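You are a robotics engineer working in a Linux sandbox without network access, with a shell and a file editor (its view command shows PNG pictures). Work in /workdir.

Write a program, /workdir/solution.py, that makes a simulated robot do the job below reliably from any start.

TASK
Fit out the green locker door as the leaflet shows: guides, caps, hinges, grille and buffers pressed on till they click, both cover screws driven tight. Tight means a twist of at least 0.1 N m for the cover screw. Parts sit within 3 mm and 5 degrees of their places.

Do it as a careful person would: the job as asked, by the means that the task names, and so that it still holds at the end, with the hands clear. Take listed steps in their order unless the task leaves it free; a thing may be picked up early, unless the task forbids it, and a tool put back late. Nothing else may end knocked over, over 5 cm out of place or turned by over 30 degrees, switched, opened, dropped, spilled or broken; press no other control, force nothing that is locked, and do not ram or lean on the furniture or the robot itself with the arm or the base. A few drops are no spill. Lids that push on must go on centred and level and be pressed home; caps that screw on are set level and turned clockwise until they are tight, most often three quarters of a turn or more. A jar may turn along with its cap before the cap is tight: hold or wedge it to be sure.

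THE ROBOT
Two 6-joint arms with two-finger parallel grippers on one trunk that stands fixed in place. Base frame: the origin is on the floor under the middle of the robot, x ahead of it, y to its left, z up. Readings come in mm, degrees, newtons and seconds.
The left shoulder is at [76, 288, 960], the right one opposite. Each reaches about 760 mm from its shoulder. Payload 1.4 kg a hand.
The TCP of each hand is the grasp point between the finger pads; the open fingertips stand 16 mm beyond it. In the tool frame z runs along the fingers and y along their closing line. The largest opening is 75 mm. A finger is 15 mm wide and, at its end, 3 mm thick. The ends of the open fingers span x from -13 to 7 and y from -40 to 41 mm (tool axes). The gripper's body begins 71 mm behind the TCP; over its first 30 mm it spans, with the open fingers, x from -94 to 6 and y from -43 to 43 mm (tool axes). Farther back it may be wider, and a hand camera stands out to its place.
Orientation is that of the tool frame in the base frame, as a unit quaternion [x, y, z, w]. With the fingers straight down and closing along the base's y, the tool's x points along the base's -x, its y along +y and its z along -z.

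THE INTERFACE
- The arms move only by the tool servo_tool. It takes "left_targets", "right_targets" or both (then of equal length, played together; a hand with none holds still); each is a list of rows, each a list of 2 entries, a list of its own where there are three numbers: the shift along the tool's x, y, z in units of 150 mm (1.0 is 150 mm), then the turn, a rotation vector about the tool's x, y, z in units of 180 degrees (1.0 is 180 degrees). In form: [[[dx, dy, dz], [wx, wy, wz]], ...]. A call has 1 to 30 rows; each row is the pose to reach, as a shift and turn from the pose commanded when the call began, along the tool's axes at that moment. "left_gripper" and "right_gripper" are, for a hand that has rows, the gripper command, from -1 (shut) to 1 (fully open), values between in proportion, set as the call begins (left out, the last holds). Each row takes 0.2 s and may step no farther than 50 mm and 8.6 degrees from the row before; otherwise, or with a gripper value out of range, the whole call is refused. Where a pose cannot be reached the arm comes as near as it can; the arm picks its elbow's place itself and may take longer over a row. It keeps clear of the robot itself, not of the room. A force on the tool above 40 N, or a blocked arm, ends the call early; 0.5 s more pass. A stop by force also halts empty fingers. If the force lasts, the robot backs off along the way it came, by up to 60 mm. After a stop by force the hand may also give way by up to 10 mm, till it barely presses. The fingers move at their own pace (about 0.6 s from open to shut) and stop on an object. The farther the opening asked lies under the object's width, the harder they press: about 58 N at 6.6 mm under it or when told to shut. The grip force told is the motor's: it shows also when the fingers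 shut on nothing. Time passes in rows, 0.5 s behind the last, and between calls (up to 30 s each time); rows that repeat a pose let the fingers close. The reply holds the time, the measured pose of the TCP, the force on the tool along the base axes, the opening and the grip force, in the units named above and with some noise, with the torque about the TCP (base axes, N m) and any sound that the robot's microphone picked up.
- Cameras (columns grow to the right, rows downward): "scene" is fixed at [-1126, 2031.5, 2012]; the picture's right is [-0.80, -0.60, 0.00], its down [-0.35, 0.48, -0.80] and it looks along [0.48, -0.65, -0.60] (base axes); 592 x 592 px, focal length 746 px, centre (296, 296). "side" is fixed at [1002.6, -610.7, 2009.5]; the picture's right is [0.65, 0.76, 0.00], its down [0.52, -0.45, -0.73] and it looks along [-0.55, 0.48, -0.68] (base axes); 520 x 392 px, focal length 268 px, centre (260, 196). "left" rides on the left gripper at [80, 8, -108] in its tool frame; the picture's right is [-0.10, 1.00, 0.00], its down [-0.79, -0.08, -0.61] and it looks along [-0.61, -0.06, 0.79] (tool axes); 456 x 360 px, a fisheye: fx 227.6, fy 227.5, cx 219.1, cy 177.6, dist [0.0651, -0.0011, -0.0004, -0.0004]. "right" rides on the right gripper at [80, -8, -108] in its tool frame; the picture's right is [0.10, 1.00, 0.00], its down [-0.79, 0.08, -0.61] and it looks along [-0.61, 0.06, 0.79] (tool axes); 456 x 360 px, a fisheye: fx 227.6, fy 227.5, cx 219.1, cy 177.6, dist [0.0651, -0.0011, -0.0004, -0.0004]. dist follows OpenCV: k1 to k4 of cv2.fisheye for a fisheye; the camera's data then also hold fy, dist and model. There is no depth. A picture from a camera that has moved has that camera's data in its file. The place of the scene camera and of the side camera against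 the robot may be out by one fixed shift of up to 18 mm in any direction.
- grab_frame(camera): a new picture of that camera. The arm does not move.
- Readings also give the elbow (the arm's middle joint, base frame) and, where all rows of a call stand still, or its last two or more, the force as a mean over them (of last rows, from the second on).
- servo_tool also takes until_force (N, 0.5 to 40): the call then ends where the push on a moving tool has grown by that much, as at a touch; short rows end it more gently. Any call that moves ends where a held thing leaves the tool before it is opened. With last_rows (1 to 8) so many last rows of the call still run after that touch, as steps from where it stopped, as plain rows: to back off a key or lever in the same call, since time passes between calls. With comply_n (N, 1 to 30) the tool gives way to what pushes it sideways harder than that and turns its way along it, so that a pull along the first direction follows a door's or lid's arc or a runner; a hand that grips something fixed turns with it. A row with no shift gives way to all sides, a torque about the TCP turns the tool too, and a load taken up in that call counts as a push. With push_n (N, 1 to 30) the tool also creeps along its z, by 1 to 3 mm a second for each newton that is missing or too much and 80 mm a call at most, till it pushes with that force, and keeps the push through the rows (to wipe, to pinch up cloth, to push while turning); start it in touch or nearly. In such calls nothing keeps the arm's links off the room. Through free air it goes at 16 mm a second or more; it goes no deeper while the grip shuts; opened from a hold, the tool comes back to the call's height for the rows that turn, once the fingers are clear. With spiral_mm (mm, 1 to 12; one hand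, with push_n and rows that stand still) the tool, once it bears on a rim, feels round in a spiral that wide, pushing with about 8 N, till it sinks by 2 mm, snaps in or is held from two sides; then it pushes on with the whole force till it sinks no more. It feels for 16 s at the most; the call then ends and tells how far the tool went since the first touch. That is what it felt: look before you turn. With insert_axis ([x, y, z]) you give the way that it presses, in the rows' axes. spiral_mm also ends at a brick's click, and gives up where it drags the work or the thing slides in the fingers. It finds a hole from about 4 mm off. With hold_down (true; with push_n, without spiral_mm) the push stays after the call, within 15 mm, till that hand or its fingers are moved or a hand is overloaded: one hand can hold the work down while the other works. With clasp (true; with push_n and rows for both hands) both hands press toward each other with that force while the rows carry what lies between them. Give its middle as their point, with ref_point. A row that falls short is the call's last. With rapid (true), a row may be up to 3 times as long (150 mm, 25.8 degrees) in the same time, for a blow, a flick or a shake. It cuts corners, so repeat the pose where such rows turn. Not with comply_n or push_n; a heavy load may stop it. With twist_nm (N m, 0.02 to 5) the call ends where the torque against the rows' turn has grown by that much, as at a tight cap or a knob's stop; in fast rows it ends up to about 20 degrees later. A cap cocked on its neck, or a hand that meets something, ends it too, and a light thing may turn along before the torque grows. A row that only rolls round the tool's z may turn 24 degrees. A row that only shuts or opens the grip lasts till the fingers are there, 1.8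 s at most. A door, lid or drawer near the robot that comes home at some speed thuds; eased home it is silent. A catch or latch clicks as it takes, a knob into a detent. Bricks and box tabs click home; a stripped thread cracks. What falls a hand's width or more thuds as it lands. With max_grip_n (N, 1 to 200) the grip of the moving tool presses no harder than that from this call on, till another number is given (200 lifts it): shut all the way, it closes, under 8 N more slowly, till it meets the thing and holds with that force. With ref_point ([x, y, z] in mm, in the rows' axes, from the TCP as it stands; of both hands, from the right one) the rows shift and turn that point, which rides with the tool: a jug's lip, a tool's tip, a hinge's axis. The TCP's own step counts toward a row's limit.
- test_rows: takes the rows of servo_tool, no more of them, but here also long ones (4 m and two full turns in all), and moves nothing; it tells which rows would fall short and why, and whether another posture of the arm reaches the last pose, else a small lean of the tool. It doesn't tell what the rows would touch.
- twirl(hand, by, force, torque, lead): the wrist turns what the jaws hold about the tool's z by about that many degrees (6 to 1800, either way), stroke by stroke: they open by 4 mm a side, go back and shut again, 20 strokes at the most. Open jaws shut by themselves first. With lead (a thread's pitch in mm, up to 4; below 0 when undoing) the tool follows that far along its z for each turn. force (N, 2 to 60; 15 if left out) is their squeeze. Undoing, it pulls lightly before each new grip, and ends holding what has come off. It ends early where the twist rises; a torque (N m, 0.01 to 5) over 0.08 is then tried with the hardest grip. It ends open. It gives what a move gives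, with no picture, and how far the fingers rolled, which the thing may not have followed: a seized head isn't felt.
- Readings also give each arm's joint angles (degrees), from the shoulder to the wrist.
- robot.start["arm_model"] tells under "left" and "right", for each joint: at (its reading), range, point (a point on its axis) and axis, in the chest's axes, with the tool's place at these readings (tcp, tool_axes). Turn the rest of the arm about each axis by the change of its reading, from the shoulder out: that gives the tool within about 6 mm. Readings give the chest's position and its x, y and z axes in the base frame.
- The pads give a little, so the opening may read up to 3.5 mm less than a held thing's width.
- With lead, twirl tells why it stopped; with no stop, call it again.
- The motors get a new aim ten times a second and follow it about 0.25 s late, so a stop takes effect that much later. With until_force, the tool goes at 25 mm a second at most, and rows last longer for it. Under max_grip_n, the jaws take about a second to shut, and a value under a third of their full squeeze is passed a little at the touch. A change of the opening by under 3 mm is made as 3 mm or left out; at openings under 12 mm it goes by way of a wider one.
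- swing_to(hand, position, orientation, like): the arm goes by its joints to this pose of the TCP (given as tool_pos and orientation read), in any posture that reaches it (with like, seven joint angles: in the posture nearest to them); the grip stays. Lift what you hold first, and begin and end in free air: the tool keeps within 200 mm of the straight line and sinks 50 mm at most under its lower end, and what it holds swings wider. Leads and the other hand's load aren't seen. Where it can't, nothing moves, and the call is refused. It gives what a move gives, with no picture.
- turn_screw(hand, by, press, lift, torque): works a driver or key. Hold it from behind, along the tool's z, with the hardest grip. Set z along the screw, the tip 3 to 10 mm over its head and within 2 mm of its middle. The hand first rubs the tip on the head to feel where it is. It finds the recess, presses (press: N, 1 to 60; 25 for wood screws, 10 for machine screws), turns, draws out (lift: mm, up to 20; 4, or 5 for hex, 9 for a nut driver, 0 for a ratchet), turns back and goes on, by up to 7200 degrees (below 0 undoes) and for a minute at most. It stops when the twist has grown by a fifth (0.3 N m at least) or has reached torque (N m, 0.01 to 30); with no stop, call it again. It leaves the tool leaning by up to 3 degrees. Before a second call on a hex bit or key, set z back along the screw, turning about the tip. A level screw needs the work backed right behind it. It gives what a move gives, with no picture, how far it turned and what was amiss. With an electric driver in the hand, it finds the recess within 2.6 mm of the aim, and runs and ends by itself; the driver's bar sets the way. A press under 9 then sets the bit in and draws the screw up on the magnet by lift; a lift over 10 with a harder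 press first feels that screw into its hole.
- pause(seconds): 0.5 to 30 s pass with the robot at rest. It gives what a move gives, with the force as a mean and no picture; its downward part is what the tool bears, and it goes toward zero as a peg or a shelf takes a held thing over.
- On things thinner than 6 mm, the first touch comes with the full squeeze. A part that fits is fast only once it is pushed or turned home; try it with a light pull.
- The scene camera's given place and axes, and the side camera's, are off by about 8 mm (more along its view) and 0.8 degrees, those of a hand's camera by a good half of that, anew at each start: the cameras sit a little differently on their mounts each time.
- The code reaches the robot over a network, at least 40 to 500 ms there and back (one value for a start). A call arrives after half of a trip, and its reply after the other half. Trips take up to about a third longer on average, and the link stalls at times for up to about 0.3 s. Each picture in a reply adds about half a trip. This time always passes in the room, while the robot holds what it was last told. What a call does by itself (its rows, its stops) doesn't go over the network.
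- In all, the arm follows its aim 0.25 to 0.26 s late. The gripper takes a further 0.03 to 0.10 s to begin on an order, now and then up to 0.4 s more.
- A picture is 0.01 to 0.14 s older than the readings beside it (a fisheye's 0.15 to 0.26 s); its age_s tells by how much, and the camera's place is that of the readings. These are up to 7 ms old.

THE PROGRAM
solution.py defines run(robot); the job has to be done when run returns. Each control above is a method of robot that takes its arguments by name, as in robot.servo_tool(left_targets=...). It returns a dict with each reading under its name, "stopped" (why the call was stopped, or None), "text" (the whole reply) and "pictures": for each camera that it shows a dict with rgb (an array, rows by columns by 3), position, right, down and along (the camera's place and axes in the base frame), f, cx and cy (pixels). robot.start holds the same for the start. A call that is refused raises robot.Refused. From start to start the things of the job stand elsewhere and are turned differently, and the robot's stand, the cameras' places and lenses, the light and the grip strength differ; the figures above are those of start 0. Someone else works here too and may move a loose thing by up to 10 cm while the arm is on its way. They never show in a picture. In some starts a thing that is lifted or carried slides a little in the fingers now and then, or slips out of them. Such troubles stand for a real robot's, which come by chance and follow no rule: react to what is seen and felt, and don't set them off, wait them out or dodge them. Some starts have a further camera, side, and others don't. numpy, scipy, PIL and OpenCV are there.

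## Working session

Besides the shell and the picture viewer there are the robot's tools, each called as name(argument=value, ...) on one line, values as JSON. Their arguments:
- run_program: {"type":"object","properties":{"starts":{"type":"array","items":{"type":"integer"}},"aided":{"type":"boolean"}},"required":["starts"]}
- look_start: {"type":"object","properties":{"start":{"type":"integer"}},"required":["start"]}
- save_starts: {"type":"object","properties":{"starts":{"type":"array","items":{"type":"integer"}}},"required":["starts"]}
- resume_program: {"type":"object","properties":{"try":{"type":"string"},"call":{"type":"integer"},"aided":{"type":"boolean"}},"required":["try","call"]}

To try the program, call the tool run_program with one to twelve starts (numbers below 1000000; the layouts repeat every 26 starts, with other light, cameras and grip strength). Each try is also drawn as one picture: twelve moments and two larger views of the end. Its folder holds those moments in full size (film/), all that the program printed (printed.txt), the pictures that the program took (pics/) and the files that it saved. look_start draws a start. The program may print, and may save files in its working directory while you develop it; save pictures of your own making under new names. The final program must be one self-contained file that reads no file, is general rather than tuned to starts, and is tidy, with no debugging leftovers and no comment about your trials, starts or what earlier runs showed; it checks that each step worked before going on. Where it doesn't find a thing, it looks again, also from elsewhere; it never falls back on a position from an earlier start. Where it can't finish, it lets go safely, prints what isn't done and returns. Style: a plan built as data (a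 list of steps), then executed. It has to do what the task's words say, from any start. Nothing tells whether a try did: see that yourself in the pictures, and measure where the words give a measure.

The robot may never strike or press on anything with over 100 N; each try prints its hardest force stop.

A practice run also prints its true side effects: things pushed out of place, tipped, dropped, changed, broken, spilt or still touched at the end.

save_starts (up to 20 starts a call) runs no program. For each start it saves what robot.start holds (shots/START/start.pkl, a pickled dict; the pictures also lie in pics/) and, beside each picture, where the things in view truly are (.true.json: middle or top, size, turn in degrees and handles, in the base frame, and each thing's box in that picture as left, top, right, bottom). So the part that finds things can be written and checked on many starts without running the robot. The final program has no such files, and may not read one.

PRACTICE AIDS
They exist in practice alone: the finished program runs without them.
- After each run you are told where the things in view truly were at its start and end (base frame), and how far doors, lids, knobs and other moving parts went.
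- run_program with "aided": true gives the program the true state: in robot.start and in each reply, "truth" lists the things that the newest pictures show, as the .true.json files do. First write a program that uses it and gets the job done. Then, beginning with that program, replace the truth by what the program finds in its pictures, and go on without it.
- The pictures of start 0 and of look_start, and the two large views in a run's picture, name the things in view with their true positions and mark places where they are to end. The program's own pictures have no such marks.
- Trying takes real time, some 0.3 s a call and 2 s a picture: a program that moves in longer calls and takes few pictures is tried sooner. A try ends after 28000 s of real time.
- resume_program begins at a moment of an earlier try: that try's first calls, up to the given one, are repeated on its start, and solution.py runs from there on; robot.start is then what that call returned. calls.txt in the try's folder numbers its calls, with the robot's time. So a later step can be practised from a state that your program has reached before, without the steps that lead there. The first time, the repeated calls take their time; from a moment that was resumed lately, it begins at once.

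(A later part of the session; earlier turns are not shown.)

View /workdir/v/a.png

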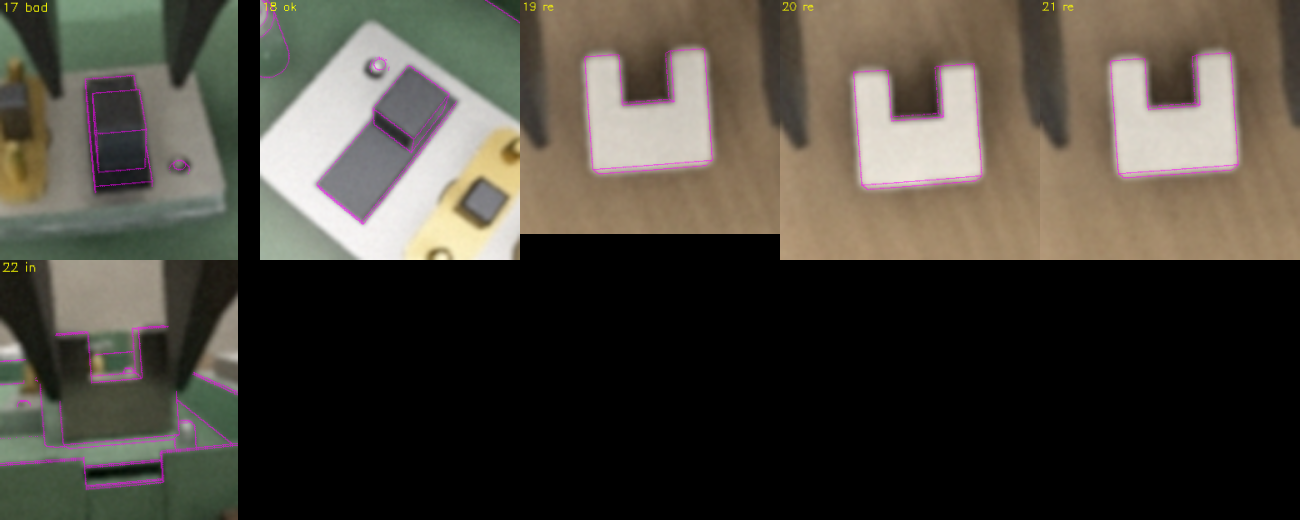

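```bash
cd /workdir; wc -l src/*.py; ls runs | tail -20; cat solution.py
```

```text
   256 src/10_geometry.py
   116 src/20_models.py
    82 src/25_kinds.py
   229 src/30_vision.py
    68 src/40_kinematics.py
   208 src/50_arm.py
   155 src/60_bench.py
   343 src/64_finding.py
   273 src/66_routes.py
   200 src/70_survey.py
   120 src/74_handling.py
   232 src/76_fitting.py
    63 src/80_plan.py
     2 src/99_debug.py
  2347 total
021_start29
021_start47
022_start33
022_start36
022_start38
022_start41
022_start45
022_start46
022_start48
022_start63
023_start12
023_start9
024_start12
024_start15
024_start4
024_start8
025_start12
025_start15
025_start4
025_start9
import sys,os; sys.path.insert(0,'/workdir/dev')
import lib,dbg
def run(robot):
    s=int(os.getcwd().split('start')[-1])
    dbg.dev_run(robot,range(13) if s in (9,12) else range(13,21))
```

```bash
cd /workdir; cat src/10_geometry.py src/25_kinds.py src/50_arm.py
```

```text
import contextlib
import copy
import functools
import itertools
from dataclasses import dataclass, field

import cv2
import numpy as np
from scipy.linalg import block_diag
from scipy.ndimage import map_coordinates
from scipy.sparse.csgraph import connected_components
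from scipy.spatial import ConvexHull
from scipy.spatial.transform import Rotation

HANDS = ("left", "right")
SIDE = {"left": 1, "right": -1}
X, Y, Z = np.eye(3)


# ---------------------------------------------------------------- geometry

def first(items):
    return items[0]


def unit(v):
    v = np.asarray(v, float)
    return v / (np.linalg.norm(v, axis=-1, keepdims=True) + 1e-12)


def rot(vector):
    """Rotation matrix of a rotation vector in degrees."""
    return cv2.Rodrigues(np.radians(np.asarray(vector, float)))[0]


def rotvec(matrix):
    """Rotation vector in degrees of a rotation matrix or pose."""
    m = np.asarray(matrix)[:3, :3]
    skew = np.array([m[2, 1] - m[1, 2], m[0, 2] - m[2, 0], m[1, 0] - m[0, 1]]) / 2
    sine, cosine = np.linalg.norm(skew), (np.trace(m) - 1) / 2
    if cosine > -0.99:
        return unit(skew) * np.degrees(np.arctan2(sine, cosine))
    axis = np.linalg.eigh(m + m.T)[1][:, 2]
    return axis * (1 if axis @ skew >= 0 else -1) * np.degrees(np.arctan2(sine, cosine))


def frame(place=(0, 0, 0), turn=(0, 0, 0)):
    """Pose from a position and a rotation (a vector in degrees, or a matrix)."""
    pose = np.eye(4)
    pose[:3, :3] = turn if np.ndim(turn) == 2 else rot(turn)
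    pose[:3, 3] = place
    return pose


def squared(pose):
    """The nearest pose with exactly square axes."""
    left, _, right = np.linalg.svd(pose[:3, :3].astype(float))
    return frame(pose[:3, 3], left @ right)


def inverse(pose):
    return frame(-pose[:3, :3].T @ pose[:3, 3], pose[:3, :3].T)


def carry(pose, points):
    """The points moved by a pose, or by each of many."""
    if pose.ndim > 2:
        return points @ pose[..., :3, :3].swapaxes(-1, -2) + pose[..., None, :3, 3]
    return np.asarray(points, float) @ pose[:3, :3].T + pose[:3, 3]


def shifted(pose, shift):
    return frame(pose[:3, 3] + shift, pose[:3, :3])


def nudged(pose, step, about=None):
    """The pose shifted by step[:3] and turned by step[3:] about a point, in the outer axes."""
    about = pose[:3, 3] if about is None else about
    turn = rot(step[3:6])
    return frame(turn @ (pose[:3, 3] - about) + about + step[:3], turn @ pose[:3, :3])


def offset(pose, origin):
    """The step that nudges origin into pose."""
    return np.r_[pose[:3, 3] - origin[:3, 3], rotvec(pose[:3, :3] @ origin[:3, :3].T)]


def blend(a, b, share):
    return nudged(a, offset(b, a) * share)


def lever(arm, axes=np.eye(3)):
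    """How a step along and about these axes nudges a pose that lies at the end of this arm."""
    return np.block([[axes, np.radians(np.cross(axes.T, arm)).T], [np.zeros((3, 3)), axes]])


def angle_between(a, b):
    return np.degrees(np.arccos(np.clip(unit(a) @ unit(b), -1, 1)))


def turn_onto(a, b):
    """The smallest rotation that takes direction a to direction b."""
    axis = np.cross(a, b)
    if np.linalg.norm(axis) < 1e-9:
        axis = np.cross(a, X if abs(unit(a)[0]) < 0.9 else Y)
    return rot(unit(axis) * angle_between(a, b))


def least_squares(residuals, prior, start=None, knee=2.0, rounds=6):
    """Robust Gauss-Newton fit with a zero-mean prior (spreads or a covariance). Gives the solution and the data's information."""
    pull = np.linalg.inv(prior) if np.ndim(prior) == 2 else np.diag(np.asarray(prior, float) ** -2)
    x = np.zeros(len(pull)) if start is None else np.array(start, float)
    for turn in range(rounds):
        r = residuals(x)
        if turn % 3 == 0:
            slopes = np.stack([(residuals(x + step) - r) / 0.02 for step in np.eye(len(x)) * 0.02], 1)
        weight = 1 / (1 + (r / (knee * max(1, 3 - turn))) ** 2)
        information = slopes.T @ (slopes * weight[:, None])
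        x -= np.linalg.solve(information + pull, slopes.T @ (weight * r) + pull @ x)
    return x, information


# ---------------------------------------------------------------- solid models

class Solid:
    """A convex solid of one paint, less some convex holes."""

    def __init__(self, points, paint=None, holes=()):
        points = np.asarray(points, float)
        hull = ConvexHull(points)
        self.corners = points[hull.vertices]
        _, first, face = np.unique(np.round(hull.equations, 3) + 0.0, axis=0, return_index=True, return_inverse=True)
        self.normals, self.reach = hull.equations[first, :3], -hull.equations[first, 3]
        self.paint, self.holes = paint, list(holes)
        face = face.ravel()
        self.edges = np.array([points[np.delete(hull.simplices[i], k)]
                               for i, beside in enumerate(hull.neighbors) for k, j in enumerate(beside)
                               if i < j and face[i] != face[j]])

    def edge_points(self, spacing):
        points = [self.corners]
        for a, b in self.edges:
            count = int(np.linalg.norm(b - a) // spacing)
            points.append(np.linspace(a, b, count + 2)[1:-1])
        return np.concatenate(points)

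    def distance(self, points):
        """Signed distance of the points from the solid; an underestimate off its edges."""
        return (points @ self.normals.T - self.reach).max(-1)


def box(xs, ys, zs, paint=None, holes=(), bevel=0.0):
    """A box between these bounds; its upright edges may be rounded."""
    xs, ys = sorted(xs), sorted(ys)
    plan = [(xs[i] + (1 - 2 * i) * bevel * a, ys[j] + (1 - 2 * j) * bevel * b)
            for i in (0, 1) for j in (0, 1) for a, b in ((0, 1), (0.134, 0.5), (0.5, 0.134), (1, 0))]
    return Solid([(x, y, z) for x, y in set(plan) for z in zs], paint, holes)


def peg(centre, profile, paint=None, holes=(), axis=2, sides=16):
    """A turned solid through the (radius, height) pairs of its profile."""
    angles = (np.arange(sides) + 0.5) * 2 * np.pi / sides
    grow = 2 / (1 + np.cos(np.pi / sides))
    points = np.array([(centre[0] + grow * r * np.cos(a), centre[1] + grow * r * np.sin(a), h)
                       for r, h in profile for a in angles])
    return Solid(np.roll(points, axis + 1, 1), paint, holes)


def rod(centre, radius, heights, paint=None, holes=(), axis=2, sides=16):
    return peg(centre, [(radius, h) for h in heights], paint, holes, axis, sides)


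def span(half):
    return -half, half


class Model:
    """A rigid body of solids, with numbered faces for drawing."""

    def __init__(self, *solids):
        self.solids = solids
        faces, self.paints, self.groups, self.normals, self.labels = {}, [], [], [], {}
        for solid in solids:
            for piece in [solid] + solid.holes:
                sign, paint = 1 if piece is solid else -1, piece.paint or solid.paint
                smooth = connected_components(piece.normals @ piece.normals.T > np.cos(np.radians(33)))[1]
                base, labels = len(self.paints), []
                for normal, reach, patch in zip(sign * piece.normals, sign * piece.reach, smooth):
                    key = (paint, *np.round(normal, 2) + 0.0, round(reach, 1))
                    if key not in faces:
                        faces[key] = len(self.paints)
                        self.paints.append(paint)
                        self.groups.append((base, patch))
                        self.normals.append(normal)
                    labels.append(faces[key])
                self.labels[id(solid), id(piece)] = np.array(labels)
        self.groups = np.unique(self.groups, axis=0, return_inverse=True)[1].ravel()
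        self.normals = np.array(self.normals)
        outlines = [solid.edge_points(30) for solid in solids]
        self.outline = np.concatenate(outlines)
        self.starts = np.cumsum([0] + [len(points) for points in outlines[:-1]])
        self.corners = np.concatenate([solid.corners for solid in solids])
        self.low, self.high = self.corners.min(0), self.corners.max(0)
        self.middle, self.radius = (self.low + self.high) / 2, np.linalg.norm(self.high - self.low) / 2

    def distance(self, points):
        return np.min([solid.distance(points) for solid in self.solids], 0)

    def filling(self, spacing):
        """Points that fill the body, at most this far apart."""
        filled = []
        for solid in self.solids:
            axes = [np.linspace(a + 0.2, b - 0.2, int((b - a) / spacing) + 2)
                    for a, b in zip(solid.corners.min(0), solid.corners.max(0))]
            points = np.stack(np.meshgrid(*axes), -1).reshape(-1, 3)
            filled.append(points[np.all([solid.distance(points) < 0] + [hole.distance(points) > 0 for hole in solid.holes], 0)])
        return np.concatenate(filled)


class Relief:
    """The heights of some bodies, seen from above, over a level ground."""

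    def __init__(self, bodies, low, high, ground, cell=1.0):
        self.low, self.cell = np.array(low, float), cell
        self.heights = np.full(np.ceil((high - self.low) / cell).astype(int) + 1, ground, np.float32)
        for body in bodies:
            self.add(*body)

    def add(self, model, pose):
        for solid in model.solids:
            self.add_solid(solid, pose)

    def add_solid(self, solid, pose):
        spots = (carry(pose, solid.corners)[:, :2] - self.low) / self.cell
        (i0, j0), (i1, j1) = np.clip([spots.min(0), spots.max(0) + 2], 0, self.heights.shape).astype(int)
        xs, ys = self.low[0] + np.arange(i0, i1)[:, None] * self.cell, self.low[1] + np.arange(j0, j1) * self.cell
        top, bottom = np.full((2, i1 - i0, j1 - j0), [[[np.inf]], [[-np.inf]]])
        for normal, reach in zip(solid.normals @ pose[:3, :3].T, solid.reach):
            level = (reach + normal @ pose[:3, 3] - normal[0] * xs - normal[1] * ys) / (normal[2] or 1e-9)
            top, bottom = (np.minimum(top, level), bottom) if normal[2] >= 0 else (top, np.maximum(bottom, level))
        area = self.heights[i0:i1, j0:j1]
        np.maximum(area, np.where(top > bottom, top, -np.inf), out=area)

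    def grown(self, margin):
        """The same with everything wider by a margin."""
        other, size = copy.copy(self), 2 * round(margin / self.cell) + 1
        other.heights = cv2.dilate(self.heights, cv2.getStructuringElement(cv2.MORPH_ELLIPSE, (size, size)))
        return other

    def at(self, points):
        spots = [np.clip((points[..., k] - self.low[k]) / self.cell + 0.5, 0, self.heights.shape[k] - 1).astype(np.int32) for k in (0, 1)]
        return self.heights[spots[0], spots[1]]

    def clearance(self, points):
        """How far each set of points could sink."""
        return (points[..., 2] - self.at(points)).min(-1)


# ---------------------------------------------------------------- kinds of parts

ROUND = [frame(turn=Z * angle) for angle in range(0, 360, 15)]
HALF_TURN = ROUND[::12]


class Kind:
    """A kind of part: its shape, its main paint, the turns that leave it as it was, and where it can be pinched.

    A pinch is a point between the pads, their closing line, the width there and a cost."""

    def __init__(self, name, paint, symmetry=ROUND[:1], pinches=()):
        self.name, self.model, self.paint, self.symmetry, self.pinches = name, SHAPES[name], paint, symmetry, pinches
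        self.cell = float(np.clip(self.model.radius / 20, 1.5, 4))
        self.filling = self.model.filling(0.7 * self.cell)
        self.centre, self.bulk, self.tumbles = self.filling.mean(0), ConvexHull(self.model.corners).area, bool(pinches)
        self.skin = np.concatenate([solid.edge_points(8) for solid in self.model.solids])
        self.plain = 0.9 if self.model.radius > 13 else 0.6

    def apart(self, a, b):
        """The least step between two poses of such a part, about its centre."""
        steps = [offset(a @ turn @ frame(self.centre), b @ frame(self.centre)) for turn in self.symmetry]
        step = min(steps, key=lambda step: np.linalg.norm(step[3:]))
        if self.symmetry is ROUND:
            step[3:] = rotvec(turn_onto(b[:3, 2], a[:3, 2]))
        return step

    def rests(self):
        """The poses in which it lies still with its centre over the origin, each with the tilt that would tip it."""
        if not self.tumbles:
            return [(frame(-self.centre * (1, 1, 0) - self.model.low[2] * Z), 90)]
        found, corners = [], self.model.corners - self.centre
        for *down, height in np.unique(np.round(ConvexHull(corners).equations, 4), axis=0) * (1, 1, 1, -1):
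            pose = frame(height * Z, turn_onto(down, -Z))
            points = carry(pose, corners)
            inset = cv2.pointPolygonTest(cv2.convexHull(points[points[:, 2] < 0.1, :2].astype(np.float32)), (0, 0), True)
            found.append((pose @ frame(-self.centre), np.degrees(np.arctan2(inset, height))))
        rests = []
        for pose, steadiness in sorted(found, key=lambda rest: -rest[1]):
            if steadiness > -4 and all(angle_between(pose[2, :3], (other @ turn)[2, :3]) > 30
                                      for other, _ in rests for turn in self.symmetry):
                rests.append((pose, steadiness))
        return rests

    def twins(self, pose):
        """The poses in which it would look much the same."""
        poses = [pose]
        for axis in (Z, X, Y):
            other = pose @ nudged(np.eye(4), np.r_[0, 0, 0, 180 * axis], self.model.middle)
            if self.tumbles and all(np.linalg.norm(self.apart(other, each)[3:]) > 10 for each in poses):
                poses.append(other)
        return poses[1:]

    def headings(self, rest, step):
        """The rest turned about the upright in steps of about so many degrees, but for turns that change nothing."""
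        same = sum(angle_between(rest[2, :3], (rest @ turn)[2, :3]) < 1 for turn in self.symmetry)
        return [frame(turn=Z * angle) @ rest for angle in np.linspace(0, 360 / same, max(1, round(360 / same / step)), False)]


KINDS = {kind.name: kind for kind in (
    Kind("lock case", "steel", pinches=[((0, y, 8), X, 50, abs(y) / 60) for y in (0, 18, -18)]),
    Kind("barrel", "brass", pinches=[((0, 0, 19), X, 15.2, 0), ((0, 0, 12), X, 15.2, 0), ((0, 5.4, 19), Y, 26.1, 0.15),
                                     ((0, 0, 12.7), Z, 25.7, 0.2)]),
    Kind("follower", "brass", HALF_TURN, [((0, 0, 23), Y, 8, 0), ((0, 0, 9), Y, 15, 0.1), ((0, 0, 20.5), X, 35, 0.4)]),
    Kind("dead bolt", "slate", pinches=[((-8, 0, 17), Y, 11.6, 0), ((-8, 0, 17), X, 13.3, 0.05), ((0, 0, 6), Y, 14, 0.1),
                                        ((0, 0, 5), X, 38, 0.2), ((-8, 0, 11.2), Z, 22.5, 0.2)]),
    Kind("rod guide", "white", HALF_TURN, [((0, 0, 13), X, 26, 0), ((0, 0, 19), X, 26, 0), ((0, 0, 11), Y, 15.6, 0.1)]),
    Kind("latch rod", "steel", [np.eye(4), frame(4 * Z, 180 * Y)],
         [((0, y, 4.3), X, 10, abs(y - 75) / 150) for y in (35, 50, 85, 100)]),
    Kind("lock cover", "green", HALF_TURN, [((0, y, 25), X, 56, abs(y) / 80) for y in (0, 22, -22)]),
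    Kind("cover screw", "steel", ROUND, [((0, 0, 15.7), X, 10.5, 0), ((0, 0, 7), X, 6, 0.3)]),
    Kind("grille", "cream", HALF_TURN, [((0, y, 13.5), X, 35.6, abs(y) / 60) for y in (0, 18, -18)]),
    Kind("hinge", "steel", pinches=[((19.5, 0, 14.5), Y, 58, 0), ((19.5, 0, 14.5), X, 12.6, 0.3)]),
    Kind("stiffener", "steel", HALF_TURN, [((0, y, 13), X, 25.6, abs(y) / 80) for y in (0, 25, -25)]),
    Kind("push cap", "rubber", ROUND, [((0, 0, 10.5), X, 15.8, 0), ((0, 0, 9.6), Z, 19.3, 0.3)]),
    Kind("buffer", "red", ROUND, [((0, 0, 11), X, 14, 0), ((0, 0, 15), X, 14, 0.05), ((0, 0, 11), Z, 22, 0.1)]),
    Kind("screwdriver", "amber"),
    Kind("leaflet", "print"),
)}


# ---------------------------------------------------------------- the arms

FRICTION = np.array([0.04, 0.25, 0.08, 0.45, 0.38, 0.5])
BACKLASH = np.array([0.16, 0.05, 0.03, 0.04, 0.08, 0.08])
STICKINESS = np.array([0.3, 0.6, 0.3, 2.5, 2.5, 0.8])
JOINT_SCATTER = np.array([0.1, 0.05, 0.05, 0.08, 0.12, 0.12])
POSE_SCATTER = np.diag([0.4, 0.4, 0.4, 0.1, 0.1, 0.1]) ** 2
ERROR_SPREADS = np.r_[1, 1.5, 1.5, 3, 2, 2.5, 2, 2, 3, 0.5, 0.7, 0.4, 15, 15, 15, 0.6, 1, 2, 0.04, 0.1, 0.3, 1, [0.4] * 6]
WIDEST = 75.0


class Trouble(Exception):
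    """The job cannot go on."""


class Mishap(Trouble):
    """A move did not go as it should, and may be tried again."""


class Arm:
    """An arm with its hand. It learns from the hand's pictures where it truly stands in the kit's frame."""

    def __init__(self, robot, hand):
        self.robot, self.hand = robot, hand
        self.base = np.eye(4)
        self.errors, self.doubt = np.zeros(len(ERROR_SPREADS)), np.diag(ERROR_SPREADS ** 2)
        self.sightings = []
        self.drag, self.slack, self.residue = np.zeros(6), np.zeros(6), np.zeros(6)
        self.joints = joint_angles(hand, robot.start)
        self.read(robot.start)
        picture = robot.start["pictures"][hand]
        self.lens = Lens(picture)
        self.mount = inverse(self.read_pose) @ camera_pose(picture)
        self.cast = np.array([0, -0.06, 4.8], np.float32)
        self.load, self.parked, self.clicked = None, False, False

    def read(self, reply):
        self.reply = reply
        self.gap = reply[f"{self.hand}_finger_gap"]
        self.force = np.array(reply[f"{self.hand}_contact_force"])
        self.read_pose = frame(reply[f"{self.hand}_tool_pos"],
                               Rotation.from_quat(reply[f"{self.hand}_orientation"]).as_matrix())
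        joints = joint_angles(self.hand, reply)
        tool, points, axes = forward(self.hand, joints)
        slopes = jacobian(tool, points, axes)[:3]
        joints += slopes.T @ np.linalg.solve(slopes @ slopes.T + 0.5 * np.eye(3), self.read_pose[:3, 3] - tool[:3, 3])
        self.slack = np.clip(self.slack - (joints - self.joints), -BACKLASH, BACKLASH)
        self.residue = self.residue * np.exp(-np.abs(joints - self.joints).max() / 60)
        self.joints = joints

    def predict(self, joints, slack):
        """The true pose of the hand at these joint readings, and its slopes by the errors of the arm."""
        zero, mount, base, sag, play = np.split(self.errors, (6, 12, 18, 22))
        torques = gravity_torques(*forward(self.hand, joints))
        tool, points, axes = forward(self.hand, joints + zero + np.r_[0, sag, 0] * torques + (1 + play) * slack)
        stand = nudged(self.base, base, carry(self.base, shoulder(self.hand)))
        pose = stand @ tool @ frame(mount[:3], mount[3:])
        slopes = jacobian(pose, carry(stand, points), axes @ stand[:3, :3].T)
        return pose, np.c_[slopes, lever(np.zeros(3), pose[:3, :3]), lever(pose[:3, 3] - carry(stand, shoulder(self.hand))),
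                           (slopes * torques)[:, 1:5], slopes * slack]

    @property
    def pose(self):
        return nudged(self.predict(self.joints, self.slack)[0], self.residue)

    def uncertainty(self):
        slopes = self.predict(self.joints, self.slack)[1]
        return slopes @ self.doubt @ slopes.T + scatter(slopes)

    def learn(self, pose, information):
        """Take in a pose of the hand that a picture gave, with what the picture alone says about it."""
        slopes = self.predict(self.joints, self.slack)[1]
        weight = np.linalg.inv(np.eye(6) + information @ scatter(slopes)) @ information
        pull = np.linalg.solve(self.uncertainty(), offset(pose, self.pose))
        measured = nudged(pose, np.linalg.solve(information + 1e-2 * np.eye(6), pull))
        self.sightings = self.sightings[:16] + self.sightings[16:][-30:] + [(self.joints, self.slack, measured, weight)]
        for _ in range(3 if len(self.sightings) < 4 else 1):
            total, push = np.diag(ERROR_SPREADS ** -2.0), -self.errors / ERROR_SPREADS ** 2
            for joints, slack, seen, trust in self.sightings:
                expected, slopes = self.predict(joints, slack)
                miss = offset(seen, expected)
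                trust = trust / (1 + miss @ trust @ miss / 40 * (len(self.sightings) >= 4))
                total, push = total + slopes.T @ trust @ slopes, push + slopes.T @ trust @ miss
            self.doubt = np.linalg.inv(total)
            self.errors = self.errors + self.doubt @ push
        expected, slopes = self.predict(self.joints, self.slack)
        loose = JOINT_SCATTER ** 2 * (slopes[:, :6].T @ np.linalg.solve(scatter(slopes), offset(pose, expected)))
        self.slack = np.clip(self.slack + loose, -BACKLASH, BACKLASH)
        self.residue = offset(pose, self.predict(self.joints, self.slack)[0])

    def forget(self, joints):
        self.sightings = [sighting for sighting in self.sightings if sighting[0] is not joints]

    def reach(self, poses):
        """Joint readings for these true poses, roughly, and how far inside the arm's range they lie."""
        zero, mount, base, sag, _ = np.split(self.errors, (6, 12, 18, 22))
        stand = nudged(self.base, base, carry(self.base, shoulder(self.hand)))
        return solve(self.hand, inverse(stand) @ poses @ inverse(frame(mount[:3], mount[3:])),
                     zero + np.r_[0, sag, 0] * [0, 13, 6.5, 0.5, 0, 0])

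    def joints_for(self, pose):
        """The joint readings that bring the hand from where it is to this true pose."""
        aim = pose
        for _ in range(2):
            joints = self.reach(aim)[0]
            aim = nudged(aim, offset(pose, nudged(self.predict(joints, self.slack)[0], self.residue)))
        joints = self.reach(aim)[0]
        slack = np.clip(self.slack - (joints - self.joints) * 2, -BACKLASH, BACKLASH)
        return joints - (slack - self.slack) * (1 + self.errors[22:])

    def call(self, rows, opening=None, **options):
        """Move through these poses, given from the present one. False if it ended at a stop that was asked for."""
        if opening is not None:
            options[f"{self.hand}_gripper"] = float(np.clip(2 * opening / WIDEST - 1, -1, 1))
        rows = [[(row[:3, 3] / 150).tolist(), (rotvec(row) / 180).tolist()] for row in rows]
        try:
            self.read(self.robot.servo_tool(**{f"{self.hand}_targets": rows}, **options))
        except self.robot.Refused as refusal:
            raise Mishap(str(refusal)) from refusal
        trace(self, rows, options)  #DBG
        self.parked, self.clicked = False, self.clicked or "snap" in self.reply["text"].partition("heard:")[2]
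        if self.reply["stopped"] and not options.keys() & {"twist_nm", "spiral_mm", "until_force"}:
            raise Mishap(self.reply["stopped"])
        return not self.reply["stopped"]

    def follow(self, path, still=1, **options):
        """Go through these joint readings, one to a row, leading each joint by its friction."""
        for first in range(0, len(path), 24):
            aim, last, rows = forward(self.hand, self.joints + FRICTION * self.drag)[0], self.joints, [np.eye(4)]
            for joints in path[first:first + 24]:
                self.drag, last = np.clip(self.drag + (joints - last) / 0.08, -1, 1), joints
                rows.append(inverse(aim) @ forward(self.hand, joints + FRICTION * self.drag)[0])
            steps = [blend(a, b, k / n) for a, b in itertools.pairwise(rows)
                     for n in [rows_between(a, b, 49, 8.4)] for k in range(1, n + 1)]
            steps += steps[-1:] * still * (first + 24 >= len(path))
            if not self.call(steps[:30], **options):
                return False
        return True

    def glide(self, pose, speed=60, **options):
        """Go along a straight line to a true pose, at about this many mm a second."""
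        start = self.pose
        shares = eased(rows_between(start, pose, speed / 5, min(5, speed / 15)))
        return self.follow([self.joints_for(blend(start, pose, share)) for share in shares], **options)

    def swing(self, *stops, **options):
        """Go by the joints through these readings."""
        path = []
        for start, end in itertools.pairwise((self.joints, *stops)):
            poses = [forward(self.hand, joints)[0] for joints in np.linspace(start, end, 9)]
            rows = max(rows_between(a, b, 38 / 8, 6.5 / 8) for a, b in itertools.pairwise(poses))
            path += [start + (end - start) * share for share in eased(rows)]
        return self.follow(path, **options)

    def creep(self, aim, shift=(0, 0, 0), span=40):
        """Take one small step: on by this shift, and part of the way to the aim that the last step missed.

        The sticky wrist joints are spared, unless a miss in heading matters for a load of this span."""
        weights = np.r_[1, 1, 1, 0.7, 0.7, np.radians(span)]
        slopes = self.predict(self.joints, self.slack)[1][:, :6] * weights[:, None]
        step = 0.7 * np.linalg.solve(slopes.T @ slopes + np.diag(STICKINESS ** 2), slopes.T @ (weights * offset(aim, self.pose)))
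        step += self.reach(shifted(aim, shift))[0] - self.reach(aim)[0]
        step -= (np.clip(self.slack - 2 * step, -BACKLASH, BACKLASH) - self.slack) * (1 + self.errors[22:])
        self.drag = np.clip(self.drag + step / FRICTION, -1, 1)
        row = inverse(forward(self.hand, self.joints)[0]) @ forward(self.hand, self.joints + step)[0]
        count = rows_between(np.eye(4), row, 6, 3)
        self.call([blend(np.eye(4), row, (k + 1) / count) for k in range(count)])

    def ease_to(self, aim, span=40, up=Z):
        """Come down on a pose from above in small steps, each of which corrects the last."""
        height = offset(self.pose, aim)[:3] @ up
        for above, below in itertools.pairwise(np.linspace(height, 0, int(abs(height) / 1.6) + 2)):
            self.creep(shifted(aim, above * up), (below - above) * up, span)
        for _ in range(3):
            if np.linalg.norm(offset(self.pose, aim)[:3] * (1, 1, 0.6)) > 0.9:
                self.creep(aim, span=span)
        log("   eased", offset(self.pose, aim))  #DBG

    def wait(self, rows=1, **options):
        return self.call([np.eye(4)] * rows, **options)

    def downward(self, force):
        """The options that make a move press straight down with this force."""
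        return {"push_n": float(force), "insert_axis": (-self.pose[2, :3]).tolist()}

    def push(self, force, rows=8, **options):
        return self.wait(rows, **self.downward(force), **options)


def scatter(slopes):
    return POSE_SCATTER + slopes[:, :6] * JOINT_SCATTER ** 2 @ slopes[:, :6].T


def rows_between(a, b, shift, turn):
    step = offset(b, a)
    return max(1, int(np.ceil(max(np.linalg.norm(step[:3]) / shift, np.linalg.norm(step[3:]) / turn))))


def eased(rows):
    """Shares of a way, row by row, with no step longer than one of so many even ones; it starts and ends softly."""
    steps = np.r_[[0.5] * (rows > 2), np.ones(rows - (rows > 1)), [0.5, 0.15] if rows > 1 else []]
    return np.cumsum(steps) / steps.sum()


def camera_pose(picture):
    return squared(frame(picture["position"], np.array([picture["right"], picture["down"], picture["along"]]).T))
```

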